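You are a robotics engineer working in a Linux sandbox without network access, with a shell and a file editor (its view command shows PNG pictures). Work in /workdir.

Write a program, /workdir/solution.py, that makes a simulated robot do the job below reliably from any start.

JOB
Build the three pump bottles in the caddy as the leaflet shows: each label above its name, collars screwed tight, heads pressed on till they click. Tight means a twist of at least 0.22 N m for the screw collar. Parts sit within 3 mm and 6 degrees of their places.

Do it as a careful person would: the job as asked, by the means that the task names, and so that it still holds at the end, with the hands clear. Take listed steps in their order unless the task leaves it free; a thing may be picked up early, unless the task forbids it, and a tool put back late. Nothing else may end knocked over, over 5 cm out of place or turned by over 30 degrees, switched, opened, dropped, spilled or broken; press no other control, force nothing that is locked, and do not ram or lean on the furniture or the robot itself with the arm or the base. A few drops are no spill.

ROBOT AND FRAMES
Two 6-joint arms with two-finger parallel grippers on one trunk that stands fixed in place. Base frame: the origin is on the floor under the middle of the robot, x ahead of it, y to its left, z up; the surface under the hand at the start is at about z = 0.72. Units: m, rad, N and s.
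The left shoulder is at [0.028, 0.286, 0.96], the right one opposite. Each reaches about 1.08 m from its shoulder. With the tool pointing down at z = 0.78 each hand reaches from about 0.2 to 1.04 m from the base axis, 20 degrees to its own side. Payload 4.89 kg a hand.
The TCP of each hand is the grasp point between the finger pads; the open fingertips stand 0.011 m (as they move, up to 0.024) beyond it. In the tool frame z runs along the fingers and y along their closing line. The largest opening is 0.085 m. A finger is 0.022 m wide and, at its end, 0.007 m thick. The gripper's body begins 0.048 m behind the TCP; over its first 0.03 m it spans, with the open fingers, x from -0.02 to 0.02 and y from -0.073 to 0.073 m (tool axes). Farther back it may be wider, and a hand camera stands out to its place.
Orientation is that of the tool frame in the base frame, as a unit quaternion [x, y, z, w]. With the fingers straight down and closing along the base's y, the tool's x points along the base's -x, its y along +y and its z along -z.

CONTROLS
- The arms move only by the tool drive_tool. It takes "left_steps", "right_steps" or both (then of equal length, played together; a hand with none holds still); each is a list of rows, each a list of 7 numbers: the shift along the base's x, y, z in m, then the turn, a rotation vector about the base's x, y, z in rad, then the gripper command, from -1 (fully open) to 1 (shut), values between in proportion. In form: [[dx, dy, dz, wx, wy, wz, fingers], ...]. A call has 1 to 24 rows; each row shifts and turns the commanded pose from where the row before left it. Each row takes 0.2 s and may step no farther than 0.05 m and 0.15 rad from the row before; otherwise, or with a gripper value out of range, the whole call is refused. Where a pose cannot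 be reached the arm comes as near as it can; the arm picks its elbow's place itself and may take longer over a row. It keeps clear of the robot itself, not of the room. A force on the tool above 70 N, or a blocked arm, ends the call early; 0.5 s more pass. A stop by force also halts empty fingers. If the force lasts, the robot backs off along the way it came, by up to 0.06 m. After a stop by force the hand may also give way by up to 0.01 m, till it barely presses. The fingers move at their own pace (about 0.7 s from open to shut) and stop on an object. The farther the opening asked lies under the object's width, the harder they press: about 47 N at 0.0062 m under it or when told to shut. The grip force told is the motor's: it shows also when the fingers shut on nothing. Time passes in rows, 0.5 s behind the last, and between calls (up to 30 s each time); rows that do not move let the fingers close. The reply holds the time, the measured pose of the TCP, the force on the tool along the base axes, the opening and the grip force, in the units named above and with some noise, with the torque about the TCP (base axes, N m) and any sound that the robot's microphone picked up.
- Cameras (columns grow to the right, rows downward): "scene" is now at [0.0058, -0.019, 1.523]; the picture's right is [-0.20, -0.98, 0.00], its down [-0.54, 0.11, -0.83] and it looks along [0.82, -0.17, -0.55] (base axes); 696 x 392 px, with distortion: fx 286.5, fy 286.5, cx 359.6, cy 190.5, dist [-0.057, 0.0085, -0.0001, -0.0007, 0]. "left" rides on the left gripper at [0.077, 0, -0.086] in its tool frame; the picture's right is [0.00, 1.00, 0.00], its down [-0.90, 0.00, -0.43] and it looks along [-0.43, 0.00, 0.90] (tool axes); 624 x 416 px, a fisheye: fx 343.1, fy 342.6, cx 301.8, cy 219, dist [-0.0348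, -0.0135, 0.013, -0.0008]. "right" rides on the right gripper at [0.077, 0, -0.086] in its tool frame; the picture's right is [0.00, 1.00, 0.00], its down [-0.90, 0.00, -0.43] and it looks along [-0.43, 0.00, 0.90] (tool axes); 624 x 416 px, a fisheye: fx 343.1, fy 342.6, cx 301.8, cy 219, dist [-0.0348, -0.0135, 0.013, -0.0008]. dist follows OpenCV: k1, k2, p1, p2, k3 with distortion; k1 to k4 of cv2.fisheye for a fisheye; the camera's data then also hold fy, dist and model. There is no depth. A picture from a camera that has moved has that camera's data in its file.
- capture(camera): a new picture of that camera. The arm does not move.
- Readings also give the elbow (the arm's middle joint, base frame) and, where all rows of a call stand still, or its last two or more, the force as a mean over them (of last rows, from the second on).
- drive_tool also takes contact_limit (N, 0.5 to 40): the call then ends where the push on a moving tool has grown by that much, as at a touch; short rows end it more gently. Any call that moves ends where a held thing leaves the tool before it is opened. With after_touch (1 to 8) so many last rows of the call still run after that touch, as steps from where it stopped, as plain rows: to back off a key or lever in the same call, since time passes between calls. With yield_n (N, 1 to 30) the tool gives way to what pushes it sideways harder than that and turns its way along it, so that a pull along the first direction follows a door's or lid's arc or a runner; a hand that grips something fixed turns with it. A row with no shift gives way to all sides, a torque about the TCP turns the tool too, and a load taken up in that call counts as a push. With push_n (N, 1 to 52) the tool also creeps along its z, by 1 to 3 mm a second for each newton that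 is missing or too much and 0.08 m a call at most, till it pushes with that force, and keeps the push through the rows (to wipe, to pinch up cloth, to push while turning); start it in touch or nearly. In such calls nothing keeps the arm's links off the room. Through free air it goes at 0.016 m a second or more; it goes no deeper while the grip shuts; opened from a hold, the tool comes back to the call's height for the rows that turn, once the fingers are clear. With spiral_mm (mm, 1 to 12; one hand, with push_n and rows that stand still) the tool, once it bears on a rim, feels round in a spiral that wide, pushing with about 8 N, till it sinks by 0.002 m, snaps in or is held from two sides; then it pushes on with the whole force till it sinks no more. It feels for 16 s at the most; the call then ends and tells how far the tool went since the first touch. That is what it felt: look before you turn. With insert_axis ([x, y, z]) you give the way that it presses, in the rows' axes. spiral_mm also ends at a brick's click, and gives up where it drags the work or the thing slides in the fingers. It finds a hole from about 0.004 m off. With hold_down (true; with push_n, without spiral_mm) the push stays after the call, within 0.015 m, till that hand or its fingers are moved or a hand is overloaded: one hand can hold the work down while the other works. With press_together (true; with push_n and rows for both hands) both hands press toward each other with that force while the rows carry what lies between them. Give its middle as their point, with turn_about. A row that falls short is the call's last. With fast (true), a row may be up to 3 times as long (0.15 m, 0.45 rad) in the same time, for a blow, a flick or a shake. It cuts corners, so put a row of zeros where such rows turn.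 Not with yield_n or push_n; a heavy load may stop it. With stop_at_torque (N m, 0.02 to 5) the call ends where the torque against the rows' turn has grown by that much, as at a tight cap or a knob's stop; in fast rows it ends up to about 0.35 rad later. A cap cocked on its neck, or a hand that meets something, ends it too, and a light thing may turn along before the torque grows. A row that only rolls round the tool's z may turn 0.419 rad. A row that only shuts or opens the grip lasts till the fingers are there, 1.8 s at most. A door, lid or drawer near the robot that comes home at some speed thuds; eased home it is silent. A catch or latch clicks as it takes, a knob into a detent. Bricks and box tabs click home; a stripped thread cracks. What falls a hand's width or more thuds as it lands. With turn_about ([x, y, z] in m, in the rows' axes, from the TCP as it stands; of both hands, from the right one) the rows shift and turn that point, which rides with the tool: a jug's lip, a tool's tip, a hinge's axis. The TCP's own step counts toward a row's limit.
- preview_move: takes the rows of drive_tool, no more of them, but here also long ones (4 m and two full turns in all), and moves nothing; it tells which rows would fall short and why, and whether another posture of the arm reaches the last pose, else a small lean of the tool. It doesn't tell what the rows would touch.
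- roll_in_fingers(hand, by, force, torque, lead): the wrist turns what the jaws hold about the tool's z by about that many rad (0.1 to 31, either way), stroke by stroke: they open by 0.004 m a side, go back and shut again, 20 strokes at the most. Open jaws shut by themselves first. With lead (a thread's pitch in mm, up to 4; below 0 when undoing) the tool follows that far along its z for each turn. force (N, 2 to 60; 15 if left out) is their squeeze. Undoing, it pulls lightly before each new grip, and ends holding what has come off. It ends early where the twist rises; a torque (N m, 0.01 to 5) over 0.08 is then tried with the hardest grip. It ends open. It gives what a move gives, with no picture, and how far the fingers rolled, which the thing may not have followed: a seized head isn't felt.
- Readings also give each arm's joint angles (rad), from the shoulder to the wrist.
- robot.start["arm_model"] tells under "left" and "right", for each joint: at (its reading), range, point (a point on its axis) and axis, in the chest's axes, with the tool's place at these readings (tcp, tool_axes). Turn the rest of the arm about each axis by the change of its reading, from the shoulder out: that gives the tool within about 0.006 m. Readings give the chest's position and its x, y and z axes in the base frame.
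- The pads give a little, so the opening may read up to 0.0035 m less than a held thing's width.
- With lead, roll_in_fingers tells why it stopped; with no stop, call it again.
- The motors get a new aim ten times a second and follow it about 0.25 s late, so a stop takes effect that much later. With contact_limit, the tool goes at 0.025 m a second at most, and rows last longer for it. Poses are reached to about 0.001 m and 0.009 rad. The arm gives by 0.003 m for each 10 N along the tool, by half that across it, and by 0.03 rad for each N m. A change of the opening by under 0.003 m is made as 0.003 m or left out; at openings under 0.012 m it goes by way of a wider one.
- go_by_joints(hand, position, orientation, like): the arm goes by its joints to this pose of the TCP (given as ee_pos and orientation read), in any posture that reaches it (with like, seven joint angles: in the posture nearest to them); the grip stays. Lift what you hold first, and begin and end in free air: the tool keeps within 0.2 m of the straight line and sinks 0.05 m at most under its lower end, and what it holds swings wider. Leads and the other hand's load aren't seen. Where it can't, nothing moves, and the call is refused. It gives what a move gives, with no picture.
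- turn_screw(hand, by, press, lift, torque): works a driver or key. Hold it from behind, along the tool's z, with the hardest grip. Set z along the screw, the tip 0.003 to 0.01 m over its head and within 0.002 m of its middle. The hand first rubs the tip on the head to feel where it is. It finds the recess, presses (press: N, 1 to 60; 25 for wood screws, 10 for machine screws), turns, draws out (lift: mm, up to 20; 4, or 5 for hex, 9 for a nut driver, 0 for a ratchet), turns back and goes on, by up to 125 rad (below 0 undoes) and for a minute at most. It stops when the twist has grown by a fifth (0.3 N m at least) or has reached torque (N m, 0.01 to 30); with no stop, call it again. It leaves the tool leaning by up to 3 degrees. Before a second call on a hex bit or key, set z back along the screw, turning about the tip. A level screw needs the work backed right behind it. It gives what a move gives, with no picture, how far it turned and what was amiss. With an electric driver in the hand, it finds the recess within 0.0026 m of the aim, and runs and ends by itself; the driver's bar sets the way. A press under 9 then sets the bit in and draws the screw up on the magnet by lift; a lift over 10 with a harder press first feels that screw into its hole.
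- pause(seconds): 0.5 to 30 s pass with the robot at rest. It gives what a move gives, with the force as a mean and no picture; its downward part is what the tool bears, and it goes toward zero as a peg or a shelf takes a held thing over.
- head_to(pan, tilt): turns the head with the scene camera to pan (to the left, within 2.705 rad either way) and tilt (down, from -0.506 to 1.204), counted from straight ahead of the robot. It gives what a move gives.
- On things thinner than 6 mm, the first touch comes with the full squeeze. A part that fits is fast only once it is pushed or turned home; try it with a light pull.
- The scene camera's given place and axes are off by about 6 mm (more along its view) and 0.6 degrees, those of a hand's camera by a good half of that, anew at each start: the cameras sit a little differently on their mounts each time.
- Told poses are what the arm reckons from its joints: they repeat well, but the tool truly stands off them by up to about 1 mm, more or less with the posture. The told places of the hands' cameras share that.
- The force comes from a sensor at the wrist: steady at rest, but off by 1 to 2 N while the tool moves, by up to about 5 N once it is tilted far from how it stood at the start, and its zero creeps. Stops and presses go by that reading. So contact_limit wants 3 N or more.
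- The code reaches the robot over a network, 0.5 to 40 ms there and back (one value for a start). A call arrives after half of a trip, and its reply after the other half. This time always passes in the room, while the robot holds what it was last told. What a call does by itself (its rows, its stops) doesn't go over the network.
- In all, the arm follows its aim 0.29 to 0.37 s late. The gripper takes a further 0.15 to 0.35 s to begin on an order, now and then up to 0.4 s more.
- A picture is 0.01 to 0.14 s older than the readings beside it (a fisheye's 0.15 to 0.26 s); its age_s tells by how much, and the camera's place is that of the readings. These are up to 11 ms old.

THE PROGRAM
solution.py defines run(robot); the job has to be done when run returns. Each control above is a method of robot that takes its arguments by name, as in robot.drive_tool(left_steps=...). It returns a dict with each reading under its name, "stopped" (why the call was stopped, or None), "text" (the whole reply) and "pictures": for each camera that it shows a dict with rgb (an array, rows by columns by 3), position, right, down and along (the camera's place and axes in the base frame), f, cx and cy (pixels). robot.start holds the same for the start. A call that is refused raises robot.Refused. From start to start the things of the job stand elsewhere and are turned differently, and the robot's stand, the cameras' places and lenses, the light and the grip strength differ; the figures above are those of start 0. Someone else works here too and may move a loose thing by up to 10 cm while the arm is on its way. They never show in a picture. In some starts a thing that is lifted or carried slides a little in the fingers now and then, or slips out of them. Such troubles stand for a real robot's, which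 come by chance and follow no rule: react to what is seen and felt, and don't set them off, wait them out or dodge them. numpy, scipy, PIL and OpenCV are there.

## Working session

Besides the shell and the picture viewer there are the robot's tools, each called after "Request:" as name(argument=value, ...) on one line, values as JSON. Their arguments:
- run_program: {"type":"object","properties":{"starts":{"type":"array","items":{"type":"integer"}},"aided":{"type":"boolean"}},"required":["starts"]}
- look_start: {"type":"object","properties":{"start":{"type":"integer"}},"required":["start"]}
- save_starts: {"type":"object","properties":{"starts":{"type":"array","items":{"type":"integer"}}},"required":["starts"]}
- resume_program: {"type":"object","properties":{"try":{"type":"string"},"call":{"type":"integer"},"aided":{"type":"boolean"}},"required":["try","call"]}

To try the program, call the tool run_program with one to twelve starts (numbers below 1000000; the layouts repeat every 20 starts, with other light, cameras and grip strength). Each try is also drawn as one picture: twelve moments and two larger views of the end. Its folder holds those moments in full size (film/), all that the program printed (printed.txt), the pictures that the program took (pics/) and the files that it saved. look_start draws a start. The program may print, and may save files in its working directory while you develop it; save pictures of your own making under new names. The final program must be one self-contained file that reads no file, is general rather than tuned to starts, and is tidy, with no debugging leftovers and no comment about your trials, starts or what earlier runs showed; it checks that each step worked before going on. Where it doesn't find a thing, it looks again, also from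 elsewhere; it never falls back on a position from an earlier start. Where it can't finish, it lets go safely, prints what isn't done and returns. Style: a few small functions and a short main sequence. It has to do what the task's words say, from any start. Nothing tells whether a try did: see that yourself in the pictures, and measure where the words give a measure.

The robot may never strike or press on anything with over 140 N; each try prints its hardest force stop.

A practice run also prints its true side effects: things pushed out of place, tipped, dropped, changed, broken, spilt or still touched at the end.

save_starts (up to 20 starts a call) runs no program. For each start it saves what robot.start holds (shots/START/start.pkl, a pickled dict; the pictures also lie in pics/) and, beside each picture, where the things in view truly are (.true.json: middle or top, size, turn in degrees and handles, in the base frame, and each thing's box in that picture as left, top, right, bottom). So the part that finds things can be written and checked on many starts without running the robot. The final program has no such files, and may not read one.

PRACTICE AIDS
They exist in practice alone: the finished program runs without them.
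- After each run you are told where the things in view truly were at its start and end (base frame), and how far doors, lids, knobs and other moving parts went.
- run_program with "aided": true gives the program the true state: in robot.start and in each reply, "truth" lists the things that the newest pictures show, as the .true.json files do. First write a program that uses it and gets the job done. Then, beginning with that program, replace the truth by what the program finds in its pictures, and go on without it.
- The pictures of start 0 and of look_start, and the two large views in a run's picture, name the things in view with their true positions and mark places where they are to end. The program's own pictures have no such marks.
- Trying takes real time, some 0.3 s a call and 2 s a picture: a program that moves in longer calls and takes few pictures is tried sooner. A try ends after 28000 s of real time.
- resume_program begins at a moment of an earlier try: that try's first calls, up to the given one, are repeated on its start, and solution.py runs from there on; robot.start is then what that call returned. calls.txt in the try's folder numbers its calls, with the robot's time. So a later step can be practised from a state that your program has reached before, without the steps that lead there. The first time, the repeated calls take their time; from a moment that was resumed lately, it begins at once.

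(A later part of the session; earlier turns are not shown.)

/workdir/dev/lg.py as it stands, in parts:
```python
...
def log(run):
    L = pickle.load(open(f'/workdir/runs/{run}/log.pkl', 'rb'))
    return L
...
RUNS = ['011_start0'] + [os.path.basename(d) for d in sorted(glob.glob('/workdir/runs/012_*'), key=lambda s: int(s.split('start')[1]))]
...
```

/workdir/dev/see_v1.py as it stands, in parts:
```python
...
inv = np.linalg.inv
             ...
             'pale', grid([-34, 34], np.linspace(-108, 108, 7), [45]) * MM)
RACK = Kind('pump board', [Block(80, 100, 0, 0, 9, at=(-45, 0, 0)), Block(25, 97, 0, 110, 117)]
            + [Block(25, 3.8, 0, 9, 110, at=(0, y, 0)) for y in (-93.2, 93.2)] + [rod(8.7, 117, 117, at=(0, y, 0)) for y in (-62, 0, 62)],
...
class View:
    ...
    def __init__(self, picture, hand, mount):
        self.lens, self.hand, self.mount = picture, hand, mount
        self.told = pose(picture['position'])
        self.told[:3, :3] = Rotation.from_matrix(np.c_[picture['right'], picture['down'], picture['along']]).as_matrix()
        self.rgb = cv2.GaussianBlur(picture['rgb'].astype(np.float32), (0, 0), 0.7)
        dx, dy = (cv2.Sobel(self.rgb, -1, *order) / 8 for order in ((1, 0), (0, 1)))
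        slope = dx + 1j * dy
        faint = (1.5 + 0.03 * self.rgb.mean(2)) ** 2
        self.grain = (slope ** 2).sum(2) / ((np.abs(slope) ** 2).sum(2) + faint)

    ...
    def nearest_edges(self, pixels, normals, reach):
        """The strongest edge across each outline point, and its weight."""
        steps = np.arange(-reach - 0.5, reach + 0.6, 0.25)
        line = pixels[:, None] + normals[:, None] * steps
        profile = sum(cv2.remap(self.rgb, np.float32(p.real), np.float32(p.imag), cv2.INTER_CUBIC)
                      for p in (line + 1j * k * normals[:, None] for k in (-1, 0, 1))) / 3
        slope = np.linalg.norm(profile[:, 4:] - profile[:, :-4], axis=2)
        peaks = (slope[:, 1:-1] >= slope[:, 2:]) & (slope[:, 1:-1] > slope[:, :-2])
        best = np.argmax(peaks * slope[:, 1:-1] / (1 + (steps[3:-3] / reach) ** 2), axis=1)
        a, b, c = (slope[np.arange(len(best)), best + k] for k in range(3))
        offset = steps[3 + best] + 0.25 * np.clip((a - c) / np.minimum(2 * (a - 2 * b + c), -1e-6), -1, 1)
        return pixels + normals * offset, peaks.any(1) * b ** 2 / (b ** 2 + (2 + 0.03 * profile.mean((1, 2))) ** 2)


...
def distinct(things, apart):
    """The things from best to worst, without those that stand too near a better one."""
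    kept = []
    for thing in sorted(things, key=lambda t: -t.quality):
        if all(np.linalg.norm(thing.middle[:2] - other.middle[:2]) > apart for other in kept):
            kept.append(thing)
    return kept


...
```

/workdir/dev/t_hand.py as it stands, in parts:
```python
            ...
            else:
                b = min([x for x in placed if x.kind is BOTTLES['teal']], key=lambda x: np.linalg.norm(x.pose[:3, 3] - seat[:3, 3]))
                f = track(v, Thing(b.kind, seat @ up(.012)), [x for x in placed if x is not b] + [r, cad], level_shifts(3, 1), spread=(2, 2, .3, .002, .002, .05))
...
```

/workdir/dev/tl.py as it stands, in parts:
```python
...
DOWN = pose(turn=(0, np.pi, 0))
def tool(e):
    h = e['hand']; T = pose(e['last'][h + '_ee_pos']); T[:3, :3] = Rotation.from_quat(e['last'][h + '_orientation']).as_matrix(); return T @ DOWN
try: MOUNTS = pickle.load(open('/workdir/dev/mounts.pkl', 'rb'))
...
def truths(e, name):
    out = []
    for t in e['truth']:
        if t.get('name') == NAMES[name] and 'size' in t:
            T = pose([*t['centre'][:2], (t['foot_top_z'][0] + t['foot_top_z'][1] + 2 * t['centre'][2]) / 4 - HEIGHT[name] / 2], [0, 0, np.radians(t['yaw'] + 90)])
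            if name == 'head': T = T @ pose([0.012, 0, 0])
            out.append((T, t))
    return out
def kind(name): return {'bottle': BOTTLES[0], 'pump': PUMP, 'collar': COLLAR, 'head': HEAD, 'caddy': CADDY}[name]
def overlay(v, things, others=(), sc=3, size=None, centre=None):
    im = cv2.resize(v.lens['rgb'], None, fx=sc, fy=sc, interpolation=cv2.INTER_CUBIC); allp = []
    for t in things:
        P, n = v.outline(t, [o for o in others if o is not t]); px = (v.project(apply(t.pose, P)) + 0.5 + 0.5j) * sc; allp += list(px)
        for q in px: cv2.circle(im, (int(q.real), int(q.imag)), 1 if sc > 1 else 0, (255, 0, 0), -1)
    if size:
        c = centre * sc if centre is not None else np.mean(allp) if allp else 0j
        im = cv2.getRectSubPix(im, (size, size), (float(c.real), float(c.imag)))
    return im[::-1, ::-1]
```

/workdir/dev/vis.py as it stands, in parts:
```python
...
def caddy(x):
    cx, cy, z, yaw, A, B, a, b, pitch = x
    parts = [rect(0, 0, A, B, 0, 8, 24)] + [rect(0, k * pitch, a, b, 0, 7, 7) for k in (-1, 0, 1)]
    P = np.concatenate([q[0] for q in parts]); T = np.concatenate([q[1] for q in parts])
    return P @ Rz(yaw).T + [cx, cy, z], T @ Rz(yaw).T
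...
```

```bash
cd /workdir/dev; cp see.py see_v1.py; cat > see.py <<'EOF'
"""Build the three pump bottles in their caddy: bottles, pumps, collars, heads.

Things are found by fitting the outlines of their known shapes to the pictures of the hand cameras.
Poses are 4 x 4 matrices in the base frame. A hand's pose is unturned when its fingers point down.
"""
from copy import copy
from dataclasses import dataclass, replace
from itertools import permutations, product

import cv2
import numpy as np
from numpy.linalg import inv, norm
from scipy.optimize import least_squares
from scipy.spatial.transform import Rotation

MM = 0.001
TABLE = 0.72


class Trouble(Exception):
    """A step did not go as it should."""


# ---------------------------------------------------------------- poses

def pose(shift=(0, 0, 0), turn=(0, 0, 0)):
    T = np.eye(4)
    T[:3, :3], T[:3, 3] = Rotation.from_rotvec(turn).as_matrix(), shift
    return T


def up(height):
    return pose((0, 0, height))


def spin(angle):
    return pose(turn=(0, 0, angle))


def lean(angle):
    return pose(turn=(0, -angle, 0))


def turn_of(T):
    return Rotation.from_matrix(T[:3, :3]).as_rotvec()


def yaw_of(T):
    return np.arctan2(T[1, 0] - T[0, 1], T[0, 0] + T[1, 1])


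def tilt_of(T):
    return np.arccos(np.clip(T[2, 2], -1, 1))


def apply(T, points):
    return points @ T[:3, :3].T + T[:3, 3]


def unit(v):
    return v / (norm(v, axis=-1, keepdims=True) + 1e-12)


def grid(*axes):
    """All combinations of the values (mm), as points (m)."""
    return np.stack(np.meshgrid(*axes, indexing='ij'), -1).reshape(-1, 3) * MM


def span(reach, step):
    return np.arange(-(reach // step), reach // step + 1) * step


# ---------------------------------------------------------------- shapes

class Block:
    """A prism with round corners, given in mm. One without height is only a drawn line."""

    def __init__(self, half_x, half_y, corner, foot, top, fillet=0, at=(0, 0, 0), leaning=0):
        self.core = np.array([half_x - corner, half_y - corner]) * MM
        self.corner, self.foot, self.top, self.fillet = np.array([corner, foot, top, fillet]) * MM
        self.frame = pose(np.array(at) * MM) @ lean(leaning)
        angles = np.linspace(0, 2 * np.pi, 721) + 1e-3
        rim = self.farthest(np.c_[np.cos(angles), np.sin(angles)])
        run = np.r_[0, np.cumsum(norm(np.diff(rim, axis=0), axis=1))]
        stops = np.linspace(0, run[-1], int(min(run[-1] / (2 * MM), 60 + run[-1] / (12 * MM))), endpoint=False)
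        self.rim = np.c_[np.interp(stops, run, rim[:, 0]), np.interp(stops, run, rim[:, 1])]

    def farthest(self, normals):
        return np.sign(normals) * self.core + self.corner * normals

    def shell(self):
        heights = np.linspace(self.foot, self.top, 2 + min(int((self.top - self.foot) / (7 * MM)), 10))
        layers = [(1, z) for z in heights] + [(scale, self.foot) for scale in (0.2, 0.6)]
        return apply(self.frame, np.array([[*(scale * xy), z] for scale, z in layers for xy in self.rim[::2]]))

    def distance(self, points):
        def past(a, b):
            return np.hypot(np.maximum(a, 0), np.maximum(b, 0)) + np.minimum(np.maximum(a, b), 0)

        x, y, z = np.moveaxis((points - self.frame[:3, 3]) @ self.frame[:3, :3], -1, 0)
        side = past(np.abs(x) - self.core[0], np.abs(y) - self.core[1]) - self.corner
        end = np.abs(z - (self.foot + self.top) / 2) - (self.top - self.foot) / 2
        return past(side + self.fillet, end + self.fillet) - self.fillet

    def edges(self, eye):
        """Points and directions along the two rims and the two side contours, as seen from the eye."""
        eye, axis = apply(inv(self.frame), eye), np.array([0, 0, 1])
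        out = np.pad(unit(np.sign(self.rim) * np.maximum(np.abs(self.rim) - self.core + 1e-5, 0)), ((0, 0), (0, 1)))
        along = np.cross(axis, out)
        points, directions = [], []
        for z, end in {self.foot: -axis, self.top: axis}.items():
            rim = np.c_[self.rim, np.full(len(out), z)]
            grazing = unit(np.cross(along, eye - rim))
            grazing *= np.sign((grazing * (out + end)).sum(1))[:, None]
            keep = ((grazing @ end > 0) & ((grazing * out).sum(1) > 0)) | (self.fillet == 0)
            points.append((rim + self.fillet * (grazing - out - end))[keep])
            directions.append(along[keep])
        heights = np.arange(self.foot + self.fillet + MM, self.top - self.fillet, max(2 * MM, (self.top - self.foot) / 16))
        for side in (-1, 1):
            xy = np.zeros(2)
            for _ in range(3):
                xy = self.farthest(unit(eye[:2] - xy)[::-1] * [-side, side])
            points.append(np.c_[np.tile(xy, (len(heights), 1)), heights])
            directions.append(np.tile(axis, (len(heights), 1)))
        return apply(self.frame, np.vstack(points)), np.vstack(directions) @ self.frame[:3, :3].T


def rod(radius, foot, top, **more):
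    return Block(radius, radius, radius, foot, top, **more)


def ring(radius, z, count):
    angles = np.pi / 4 + np.arange(count) * 2 * np.pi / count
    return np.c_[radius * np.cos(angles), radius * np.sin(angles), np.full(count, z)] * MM


@dataclass(eq=False)
class Kind:
    """A kind of thing. Its frame stands under its foot; labels and spouts face along -x."""
    name: str
    blocks: list
    colour: str = ''
    spots: np.ndarray = None    # points that show its colour
    round: bool = False         # whether it may stand at any turn about its axis
    width: float = 0.0          # between the fingers
    ledge: float = 0.0          # the fingertips stay above this height on it
    entry: float = 0.0          # height of its foot over the table where it begins to enter its place
    landing: float = 0.0        # ... where it comes to rest there
    seat: float = 0.0           # ... when it is home


@dataclass(eq=False)
class Thing:
    kind: Kind
    pose: np.ndarray
    quality: float = 0.0        # how well it fits the picture, up to 1

    @property
    def middle(self):
        return apply(self.pose, self.kind.spots.mean(0))

    def shell(self):
        return apply(self.pose, np.vstack([block.shell() for block in self.kind.blocks]))

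    def distance(self, points):
        local = apply(inv(self.pose), points)
        return np.min([block.distance(local) for block in self.kind.blocks if block.top > block.foot], axis=0)


def joined(things):
    """Several things as one, in the frame of the first."""
    blocks = []
    for thing in things:
        for block in map(copy, thing.kind.blocks):
            block.frame = inv(things[0].pose) @ thing.pose @ block.frame
            blocks.append(block)
    return Thing(replace(things[0].kind, blocks=blocks), things[0].pose)


def gripper(opening):
    half, tip = opening / 2 / MM, 13 * (opening / 0.085) ** 2 - 24
    blocks = [Block(20, 42, 0, 48, 78), rod(45, 78, 240)]
    for side in (-1, 1):
        blocks += [Block(11, 4, 0, tip, tip + 38, at=(0, side * (half + 4), 0)),
                   Block(8, 6, 0, tip + 14, tip + 55, at=(0, side * (half + 8), 0)),
                   Block(20, 19, 0, tip + 47, 60, at=(0, side * (0.55 * half + 30), 0))]
    return Kind('hand', blocks)


FRONT = np.pi / 2
POCKETS = (74, 0, -74)
CAMERA = Block(28, 25, 0, 68, 115, at=(-72, 0, 0))
CADDY = Kind('caddy', [Block(42, 116, 0, 0, 45)] + [Block(26.2, 26.2, 0, 45, 45, at=(0, y, 0)) for y in POCKETS],
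             'pale', grid([-34, 34], span(108, 36), [45]))
RACK = Kind('pump board', [Block(80, 100, 0, 0, 9, at=(-45, 0, 0)), Block(25, 97, 0, 110, 117)]
            + [Block(25, 3.8, 0, 9, 110, at=(0, y, 0)) for y in (-93.2, 93.2)]
            + [rod(8.7, 117, 117, at=(0, y, 0)) for y in (-62, 0, 62)],
            'wood', grid([-19, 19], span(90, 30), [117]))
BOTTLE = Kind('bottle', [Block(25, 25, 6, 0, 97.3, fillet=5), rod(13.1, 97, 113, fillet=1), rod(12.2, 113, 113), rod(8.8, 113, 113),
                         Block(20.3, 19.3, 0, 25, 25, at=(0, 0, 64), leaning=FRONT)],
              '', ring(24, 95, 4), width=0.05, ledge=0.061, entry=0.045, landing=0.012, seat=0.012)
BOTTLES = [replace(BOTTLE, name=colour + ' bottle', colour=colour) for colour in ('teal', 'purple', 'orange')]
PUMP = Kind('pump', [rod(2.6, 0, 63), rod(8.2, 73, 102), rod(13, 102, 104.2), rod(7, 104, 120.7), rod(5.4, 120, 132.5), rod(4, 132, 140)],
            'pale', np.vstack([ring(9, 104, 8), ring(3, 120, 4), ring(0, 135, 1)]),
            round=True, width=0.014, ledge=0.105, entry=0.125, landing=0.023, seat=0.023)
COLLAR = Kind('collar', [rod(17, 0, 18), rod(7.5, 18, 18)],
              'pale', ring(12.5, 18, 8), round=True, width=0.0345, ledge=0.0005, entry=0.163, landing=0.1205, seat=0.113)
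HEAD = Kind('head', [rod(12, 0, 16.7), rod(10.6, 16, 18.7), rod(3.5, 10, 29.7, fillet=0.01, at=(0, 0, 14.8), leaning=FRONT),
                     rod(3.4, 0, 6, at=(-29.7, 0, 14.8), leaning=2.22)],
            'black', np.vstack([ring(8, 15, 4), grid([-17, -23, -29], [0], [15])]),
            width=0.024, ledge=0.001, entry=0.163, landing=0.162, seat=0.1548)
COLOURS = {  # ranges of hue, saturation and value
    'teal': ((145, 200), (0.33, 1), (0.12, 1)), 'purple': ((250, 325), (0.22, 1), (0.12, 1)),
    'orange': ((10, 40), (0.6, 1), (0.2, 1)), 'wood': ((18, 46), (0.28, 0.62), (0.3, 1)),
    'pale': ((0, 360), (0, 0.33), (0.25, 1)), 'black': ((0, 360), (0, 0.5), (0, 0.42))}


# ---------------------------------------------------------------- seeing

class View:
    """A picture from a hand's fisheye camera. Pixels and directions in it are complex numbers."""

    def __init__(self, picture, hand, mount):
        self.lens, self.hand, self.mount = picture, hand, mount
        self.told = pose(picture['position'], turn_of(np.c_[picture['right'], picture['down'], picture['along']]))
        self.rgb = cv2.GaussianBlur(picture['rgb'].astype(np.float32), (0, 0), 0.7)
        self.hsv = cv2.cvtColor(self.rgb / 255, cv2.COLOR_RGB2HSV)
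        slope = (cv2.Sobel(self.rgb, -1, 1, 0) + 1j * cv2.Sobel(self.rgb, -1, 0, 1)) / 8
        self.grain = (slope ** 2).sum(2) / ((np.abs(slope) ** 2).sum(2) + (1.5 + 0.03 * self.rgb.mean(2)) ** 2)

    @property
    def eye(self):
        return (self.told @ self.mount)[:3, 3]

    def project(self, points):
        x, y, z = np.moveaxis(apply(inv(self.told @ self.mount), points), -1, 0)
        r = np.hypot(x, y) + 1e-12
        angle = np.minimum(np.arctan2(r, z), 1.4)
        scale = angle * np.polyval([*self.lens['dist'][::-1], 1], angle ** 2) / r
        return self.lens['cx'] + self.lens['f'] * scale * x + 1j * (self.lens['cy'] + self.lens['fy'] * scale * y)

    def read(self, image, points):
        """The image's values where the points show; zero outside the picture."""
        pixels, (rows, columns) = self.project(points), image.shape
        inside = (pixels.real > 4) & (pixels.real < columns - 4) & (pixels.imag > 4) & (pixels.imag < rows - 4)
        pixels = np.round(pixels * inside)
        return image[pixels.imag.astype(int), pixels.real.astype(int)] * inside

    def painted(self, colour):
        low, high = np.transpose(COLOURS[colour])
        green = self.rgb[..., 1] - self.rgb[..., ::2].max(2) > 0.04 * self.rgb[..., 1] + 1
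        return ((low <= self.hsv) & (self.hsv <= high)).all(2) & (~green | (colour == 'teal'))

    def visible(self, points, things):
        shown = self.read(np.ones(self.grain.shape, bool), points)
        rays = points[:, None] + (self.eye - points)[:, None] * np.linspace(0.06, 0.95, 48)[:, None] ** 2
        for thing in (self.hand, *things):
            shown[shown] = thing.distance(rays[shown]).min(1) > -0.2 * MM
        return shown

    def outline(self, thing, others):
        """The thing's visible edge points (in its own frame) and their normals in the picture."""
        eye = apply(inv(thing.pose), self.eye)
        points, directions = map(np.vstack, zip(*(block.edges(eye) for block in thing.kind.blocks)))
        shown = self.visible(apply(thing.pose, points), [thing, *others])
        points, directions = points[shown], directions[shown]
        along = self.project(apply(thing.pose, points + 0.1 * MM * directions)) - self.project(apply(thing.pose, points))
        return points, 1j * along / (np.abs(along) + 1e-9)

    def nearest_edges(self, pixels, normals, reach):
        """The strongest edge across each outline point, and its weight."""
        steps = span(reach + 0.5, 0.25)
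        line = pixels[:, None] + normals[:, None] * steps
        profile = np.mean([cv2.remap(self.rgb, np.float32(p.real), np.float32(p.imag), cv2.INTER_CUBIC)
                           for p in (line + side * normals[:, None] for side in (-1j, 0, 1j))], axis=0)
        slope = norm(profile[:, 4:] - profile[:, :-4], axis=2)
        peaks = (slope[:, 1:-1] >= slope[:, 2:]) & (slope[:, 1:-1] > slope[:, :-2])
        best = np.argmax(peaks * slope[:, 1:-1] / (1 + (steps[3:-3] / reach) ** 2), axis=1)
        a, b, c = (slope[np.arange(len(best)), best + k] for k in range(3))
        offset = steps[3 + best] + 0.25 * np.clip((a - c) / np.minimum(2 * (a - 2 * b + c), -1e-6), -1, 1)
        return pixels + normals * offset, peaks.any(1) * b ** 2 / (b ** 2 + (2 + 0.03 * profile.mean((1, 2))) ** 2)


def best_shift(view, thing, shifts, others=()):
    """The thing, moved by that one of the shifts which lays its outline best along the picture's edges."""
    points, normals = view.outline(thing, others)
    grain = view.read(view.grain, apply(thing.pose, points) + shifts[:, None])
    scores = (grain * normals.conj() ** 2).real.sum(1) / (len(normals) + 5)
    return Thing(thing.kind, pose(shifts[scores.argmax()]) @ thing.pose, scores.max())


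def refine(view, thing, others, doubt, expected=None):
    """Fit the thing's outline to the nearby edges. The doubt (mm, rad) is that about its expected pose."""
    doubt, pivot = np.array(doubt) * ([MM] * 3 + [1] * 3), up(thing.kind.spots[:, 2].mean())
    base = (expected or thing).pose @ pivot
    start = inv(base) @ thing.pose @ pivot
    x = np.r_[start[:3, 3], turn_of(start)] / doubt

    def placed(x):
        return base @ pose(x[:3] * doubt[:3], x[3:] * doubt[3:]) @ inv(pivot)

    def misses(x):
        return ((view.project(apply(placed(x), points)) - edges) * normals.conj()).real

    for reach in (4, 3, 2, 1.5):
        points, normals = view.outline(Thing(thing.kind, placed(x)), others)
        if len(points) < 12:
            return Thing(thing.kind, thing.pose)
        edges, weights = view.nearest_edges(view.project(apply(placed(x), points)), normals, reach)
        slopes = np.transpose([(misses(x + step) - misses(x)) / 0.01 for step in 0.01 * np.eye(6)])
        for _ in range(4):
            weighted = slopes.T * weights / (1 + (3 * misses(x) / reach) ** 2) * 60 / len(points)
            x = x - np.linalg.solve(weighted @ slopes + np.eye(6), weighted @ misses(x) + x)
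    return Thing(thing.kind, placed(x), np.mean(weights / (1 + (misses(x) / 0.7) ** 2)))


def track(view, thing, others, shifts, doubt, turns=(np.eye(4),)):
    """Fit a thing that may have moved by one of the shifts, and about its own foot by one of the turns."""
    guesses = [best_shift(view, Thing(thing.kind, thing.pose @ turn), shifts, others) for turn in turns]
    guesses.sort(key=lambda guess: -guess.quality)
    return max((refine(view, guess, others, doubt, thing) for guess in guesses[:3]), key=lambda fit: fit.quality)


def distinct(things, apart):
    """The things from best to worst, without those that stand too near a better one."""
    kept = []
    for thing in sorted(things, key=lambda thing: -thing.quality):
        if all(norm((thing.middle - other.middle)[:2]) > apart for other in kept):
            kept.append(thing)
    return kept


def search(view, kind, rests, others):
    """All fair fits of a kind in the view, trying each of its resting poses wherever its colour shows."""
    painted = view.painted(kind.colour)
    painted[int(view.project(apply(view.hand.pose, np.array([-0.011, 0, -0.011]))).imag):] = False    # the fingers' rows
    places = grid(span(220, 2.5), span(320, 2.5), [0]) + (view.eye + [0.08, 0, 0]) * [1, 1, 0]
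    guesses = []
    for rest in rests:
        spots = apply(rest, kind.spots)
        likely = places[view.read(painted, places[:, None] + spots[[0, -1]]).any(1)]
        likely = likely[view.read(painted, likely[:, None] + spots).mean(1) > 0.7]
        tiles = np.round(likely / max(0.04, np.ptp(spots) / 2))
        for tile in np.unique(tiles, axis=0):
            near = likely[(tiles == tile).all(1)]
            guesses.append(best_shift(view, Thing(kind, pose(near.mean(0)) @ rest), near - near.mean(0)))
    fits = [refine(view, guess, others, (4, 4, 4, 0.03, 0.03, 0.1)) for guess in distinct(guesses, 8 * MM)[:12]]
    for fit in fits:
        spots = apply(fit.pose, kind.spots)
        fit.quality *= min(1, 0.2 + np.mean(view.read(painted, spots) & view.visible(spots, others)))
    return distinct([fit for fit in fits if fit.quality > FAIR], 20 * MM)


FAIR = 0.45


def calibrate(views, caddy):
    """A camera's true seat on its hand, from views of the caddy from several sides, the last one aslant."""
    corners = grid([-42, 42], [-116, 0, 116], [45])
    doubt = np.array([5 * MM] * 3 + [0.01] * 3 + [20 * MM, 20 * MM, 1 * MM, 0.1])

    def placed(x):
        return caddy.pose @ pose(x[6:9], (0, 0, x[9]))

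    def misses(x):
        for view in views:
            view.mount = pose(x[:3], x[3:6])
        miss = np.array([view.project(apply(placed(x), corners)) for view in used]) - seen
        return np.r_[miss.real.ravel(), miss.imag.ravel(), 0.3 * x / doubt]

    x = np.zeros(10)
    for used, reach in ((views[:-1], 24), (views, 0)):
        shifts = grid(span(reach, 1.5), span(reach, 1.5), [0])
        fits = [track(view, Thing(CADDY, placed(x)), [], shifts, (9, 9, 9, 0.1, 0.1, 0.1)) for view in used]
        seen = np.array([view.project(apply(fit.pose, corners)) for view, fit in zip(used, fits)])
        x = least_squares(misses, x, x_scale=doubt).x
    if np.abs(misses(x)).max() > 1.5 or min(fit.quality for fit in fits) < 0.6:
        raise Trouble('the views of the caddy do not agree')
    return views[0].mount, Thing(CADDY, placed(x))


def bottle_order(view, caddy):
    """The bottles in the order of the colour strips over the names on the caddy's front."""
    def likeness(kind, y):
        strip = apply(caddy.pose, grid([-42], y + span(20, 2), [35]))
        hue, saturation = (view.read(view.hsv[..., channel], strip) for channel in (0, 1))
        return np.mean(saturation * np.cos(np.radians(hue - np.mean(COLOURS[kind.colour][0]))))

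    order = max(permutations(BOTTLES), key=lambda order: sum(map(likeness, order, POCKETS)))
    if min(map(likeness, order, POCKETS)) < 0.15:
        raise Trouble("the caddy's name strips cannot be read")
    return order
EOF
python - <<'EOF'
s = open('tl.py').read()
s = s.replace(".as_matrix(); return T", ".as_matrix(); return T @ DOWN").replace("BOTTLES['teal']", "BOTTLES[0]")
s = s.replace("[o for o in [*others, v.hand] if o is not t]", "[o for o in others if o is not t]")
open('tl.py', 'w').write(s)
EOF
cat > t_cal.py <<'EOF'
from tl import *
M = {}
for run in RUNS:
    for hand in ('left', 'right'):
        es = [e for e in log(run) if e['tag'] == 'cal' and e['hand'] == hand]
        vs = [view(run, e) for e in es]
        for v in vs: v.mount = np.eye(4)
        T = truths(es[0], 'caddy')[0][0]; T[2, 3] = TABLE; c = Thing(CADDY, pose([0.006, -0.006, 0]) @ T @ spin(0.02))
        m, c = calibrate(vs, c); d = inv(MOUNTS[run, hand]) @ m; M[run, hand] = m
        print(run[9:], hand[0], (d[:3, 3] * 1e3).round(1), ''.join(k.name[0] for k in bottle_order(vs[-1], c)), end=' | ')
pickle.dump(M, open('mounts.pkl', 'wb'))
EOF
python t_cal.py
```

```text
0 l [ 0.  -0.1  0.1] tpo | 0 r [0. 0. 0.] tpo | 1 l [-0.1  0.   0. ] tpo | 1 r [-0.   0.1 -0. ] tpo | 2 l [-0.  0. -0.] tpo | 2 r [-0.  0.  0.] tpo | 3 l [ 0.  -0.   0.1] tpo | 3 r [-0.  0.  0.] tpo | 4 l [ 0. -0.  0.] tpo | 4 r [0. 0. 0.] tpo | 5 l [ 0. -0.  0.] tpo | 5 r [ 0. -0.  0.] tpo | 7 l [-0.  0.  0.] tpo | 7 r [0. 0. 0.] tpo | 8 l [ 0. -0.  0.] tpo | 8 r [0. 0. 0.] tpo | 10 l [ 0. -0.  0.] tpo | 10 r [-0.  0. -0.] tpo | 12 l [0. 0. 0.] tpo | 12 r [-0.  0.  0.] tpo | 15 l [ 0. -0. -0.] tpo | 15 r [ 0. -0.  0.] tpo | 16 l [0. 0. 0.] tpo | 16 r [-0. -0.  0.] tpo | 19 l [-0. -0.  0.] tpo | 19 r [0. 0. 0.] tpo | 
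```

```bash
cd /workdir; ls; ls dev
```

```text
dev
pics
runs
shots
solution.py
start0
aided.py
aidlib.py
an1.py
an2.py
base.py
cal1.py
d1.txt
d2.txt
exp.sh
h0.pkl
h1.pkl
lg.py
meas.py
mont.py
mount6.pkl
mounts.pkl
see.py
see_v1.py
t_cal.py
t_col.py
t_dim.py
t_hand.py
t_hand_sum.py
t_ov.py
t_search.py
tl.py
vis.py
```

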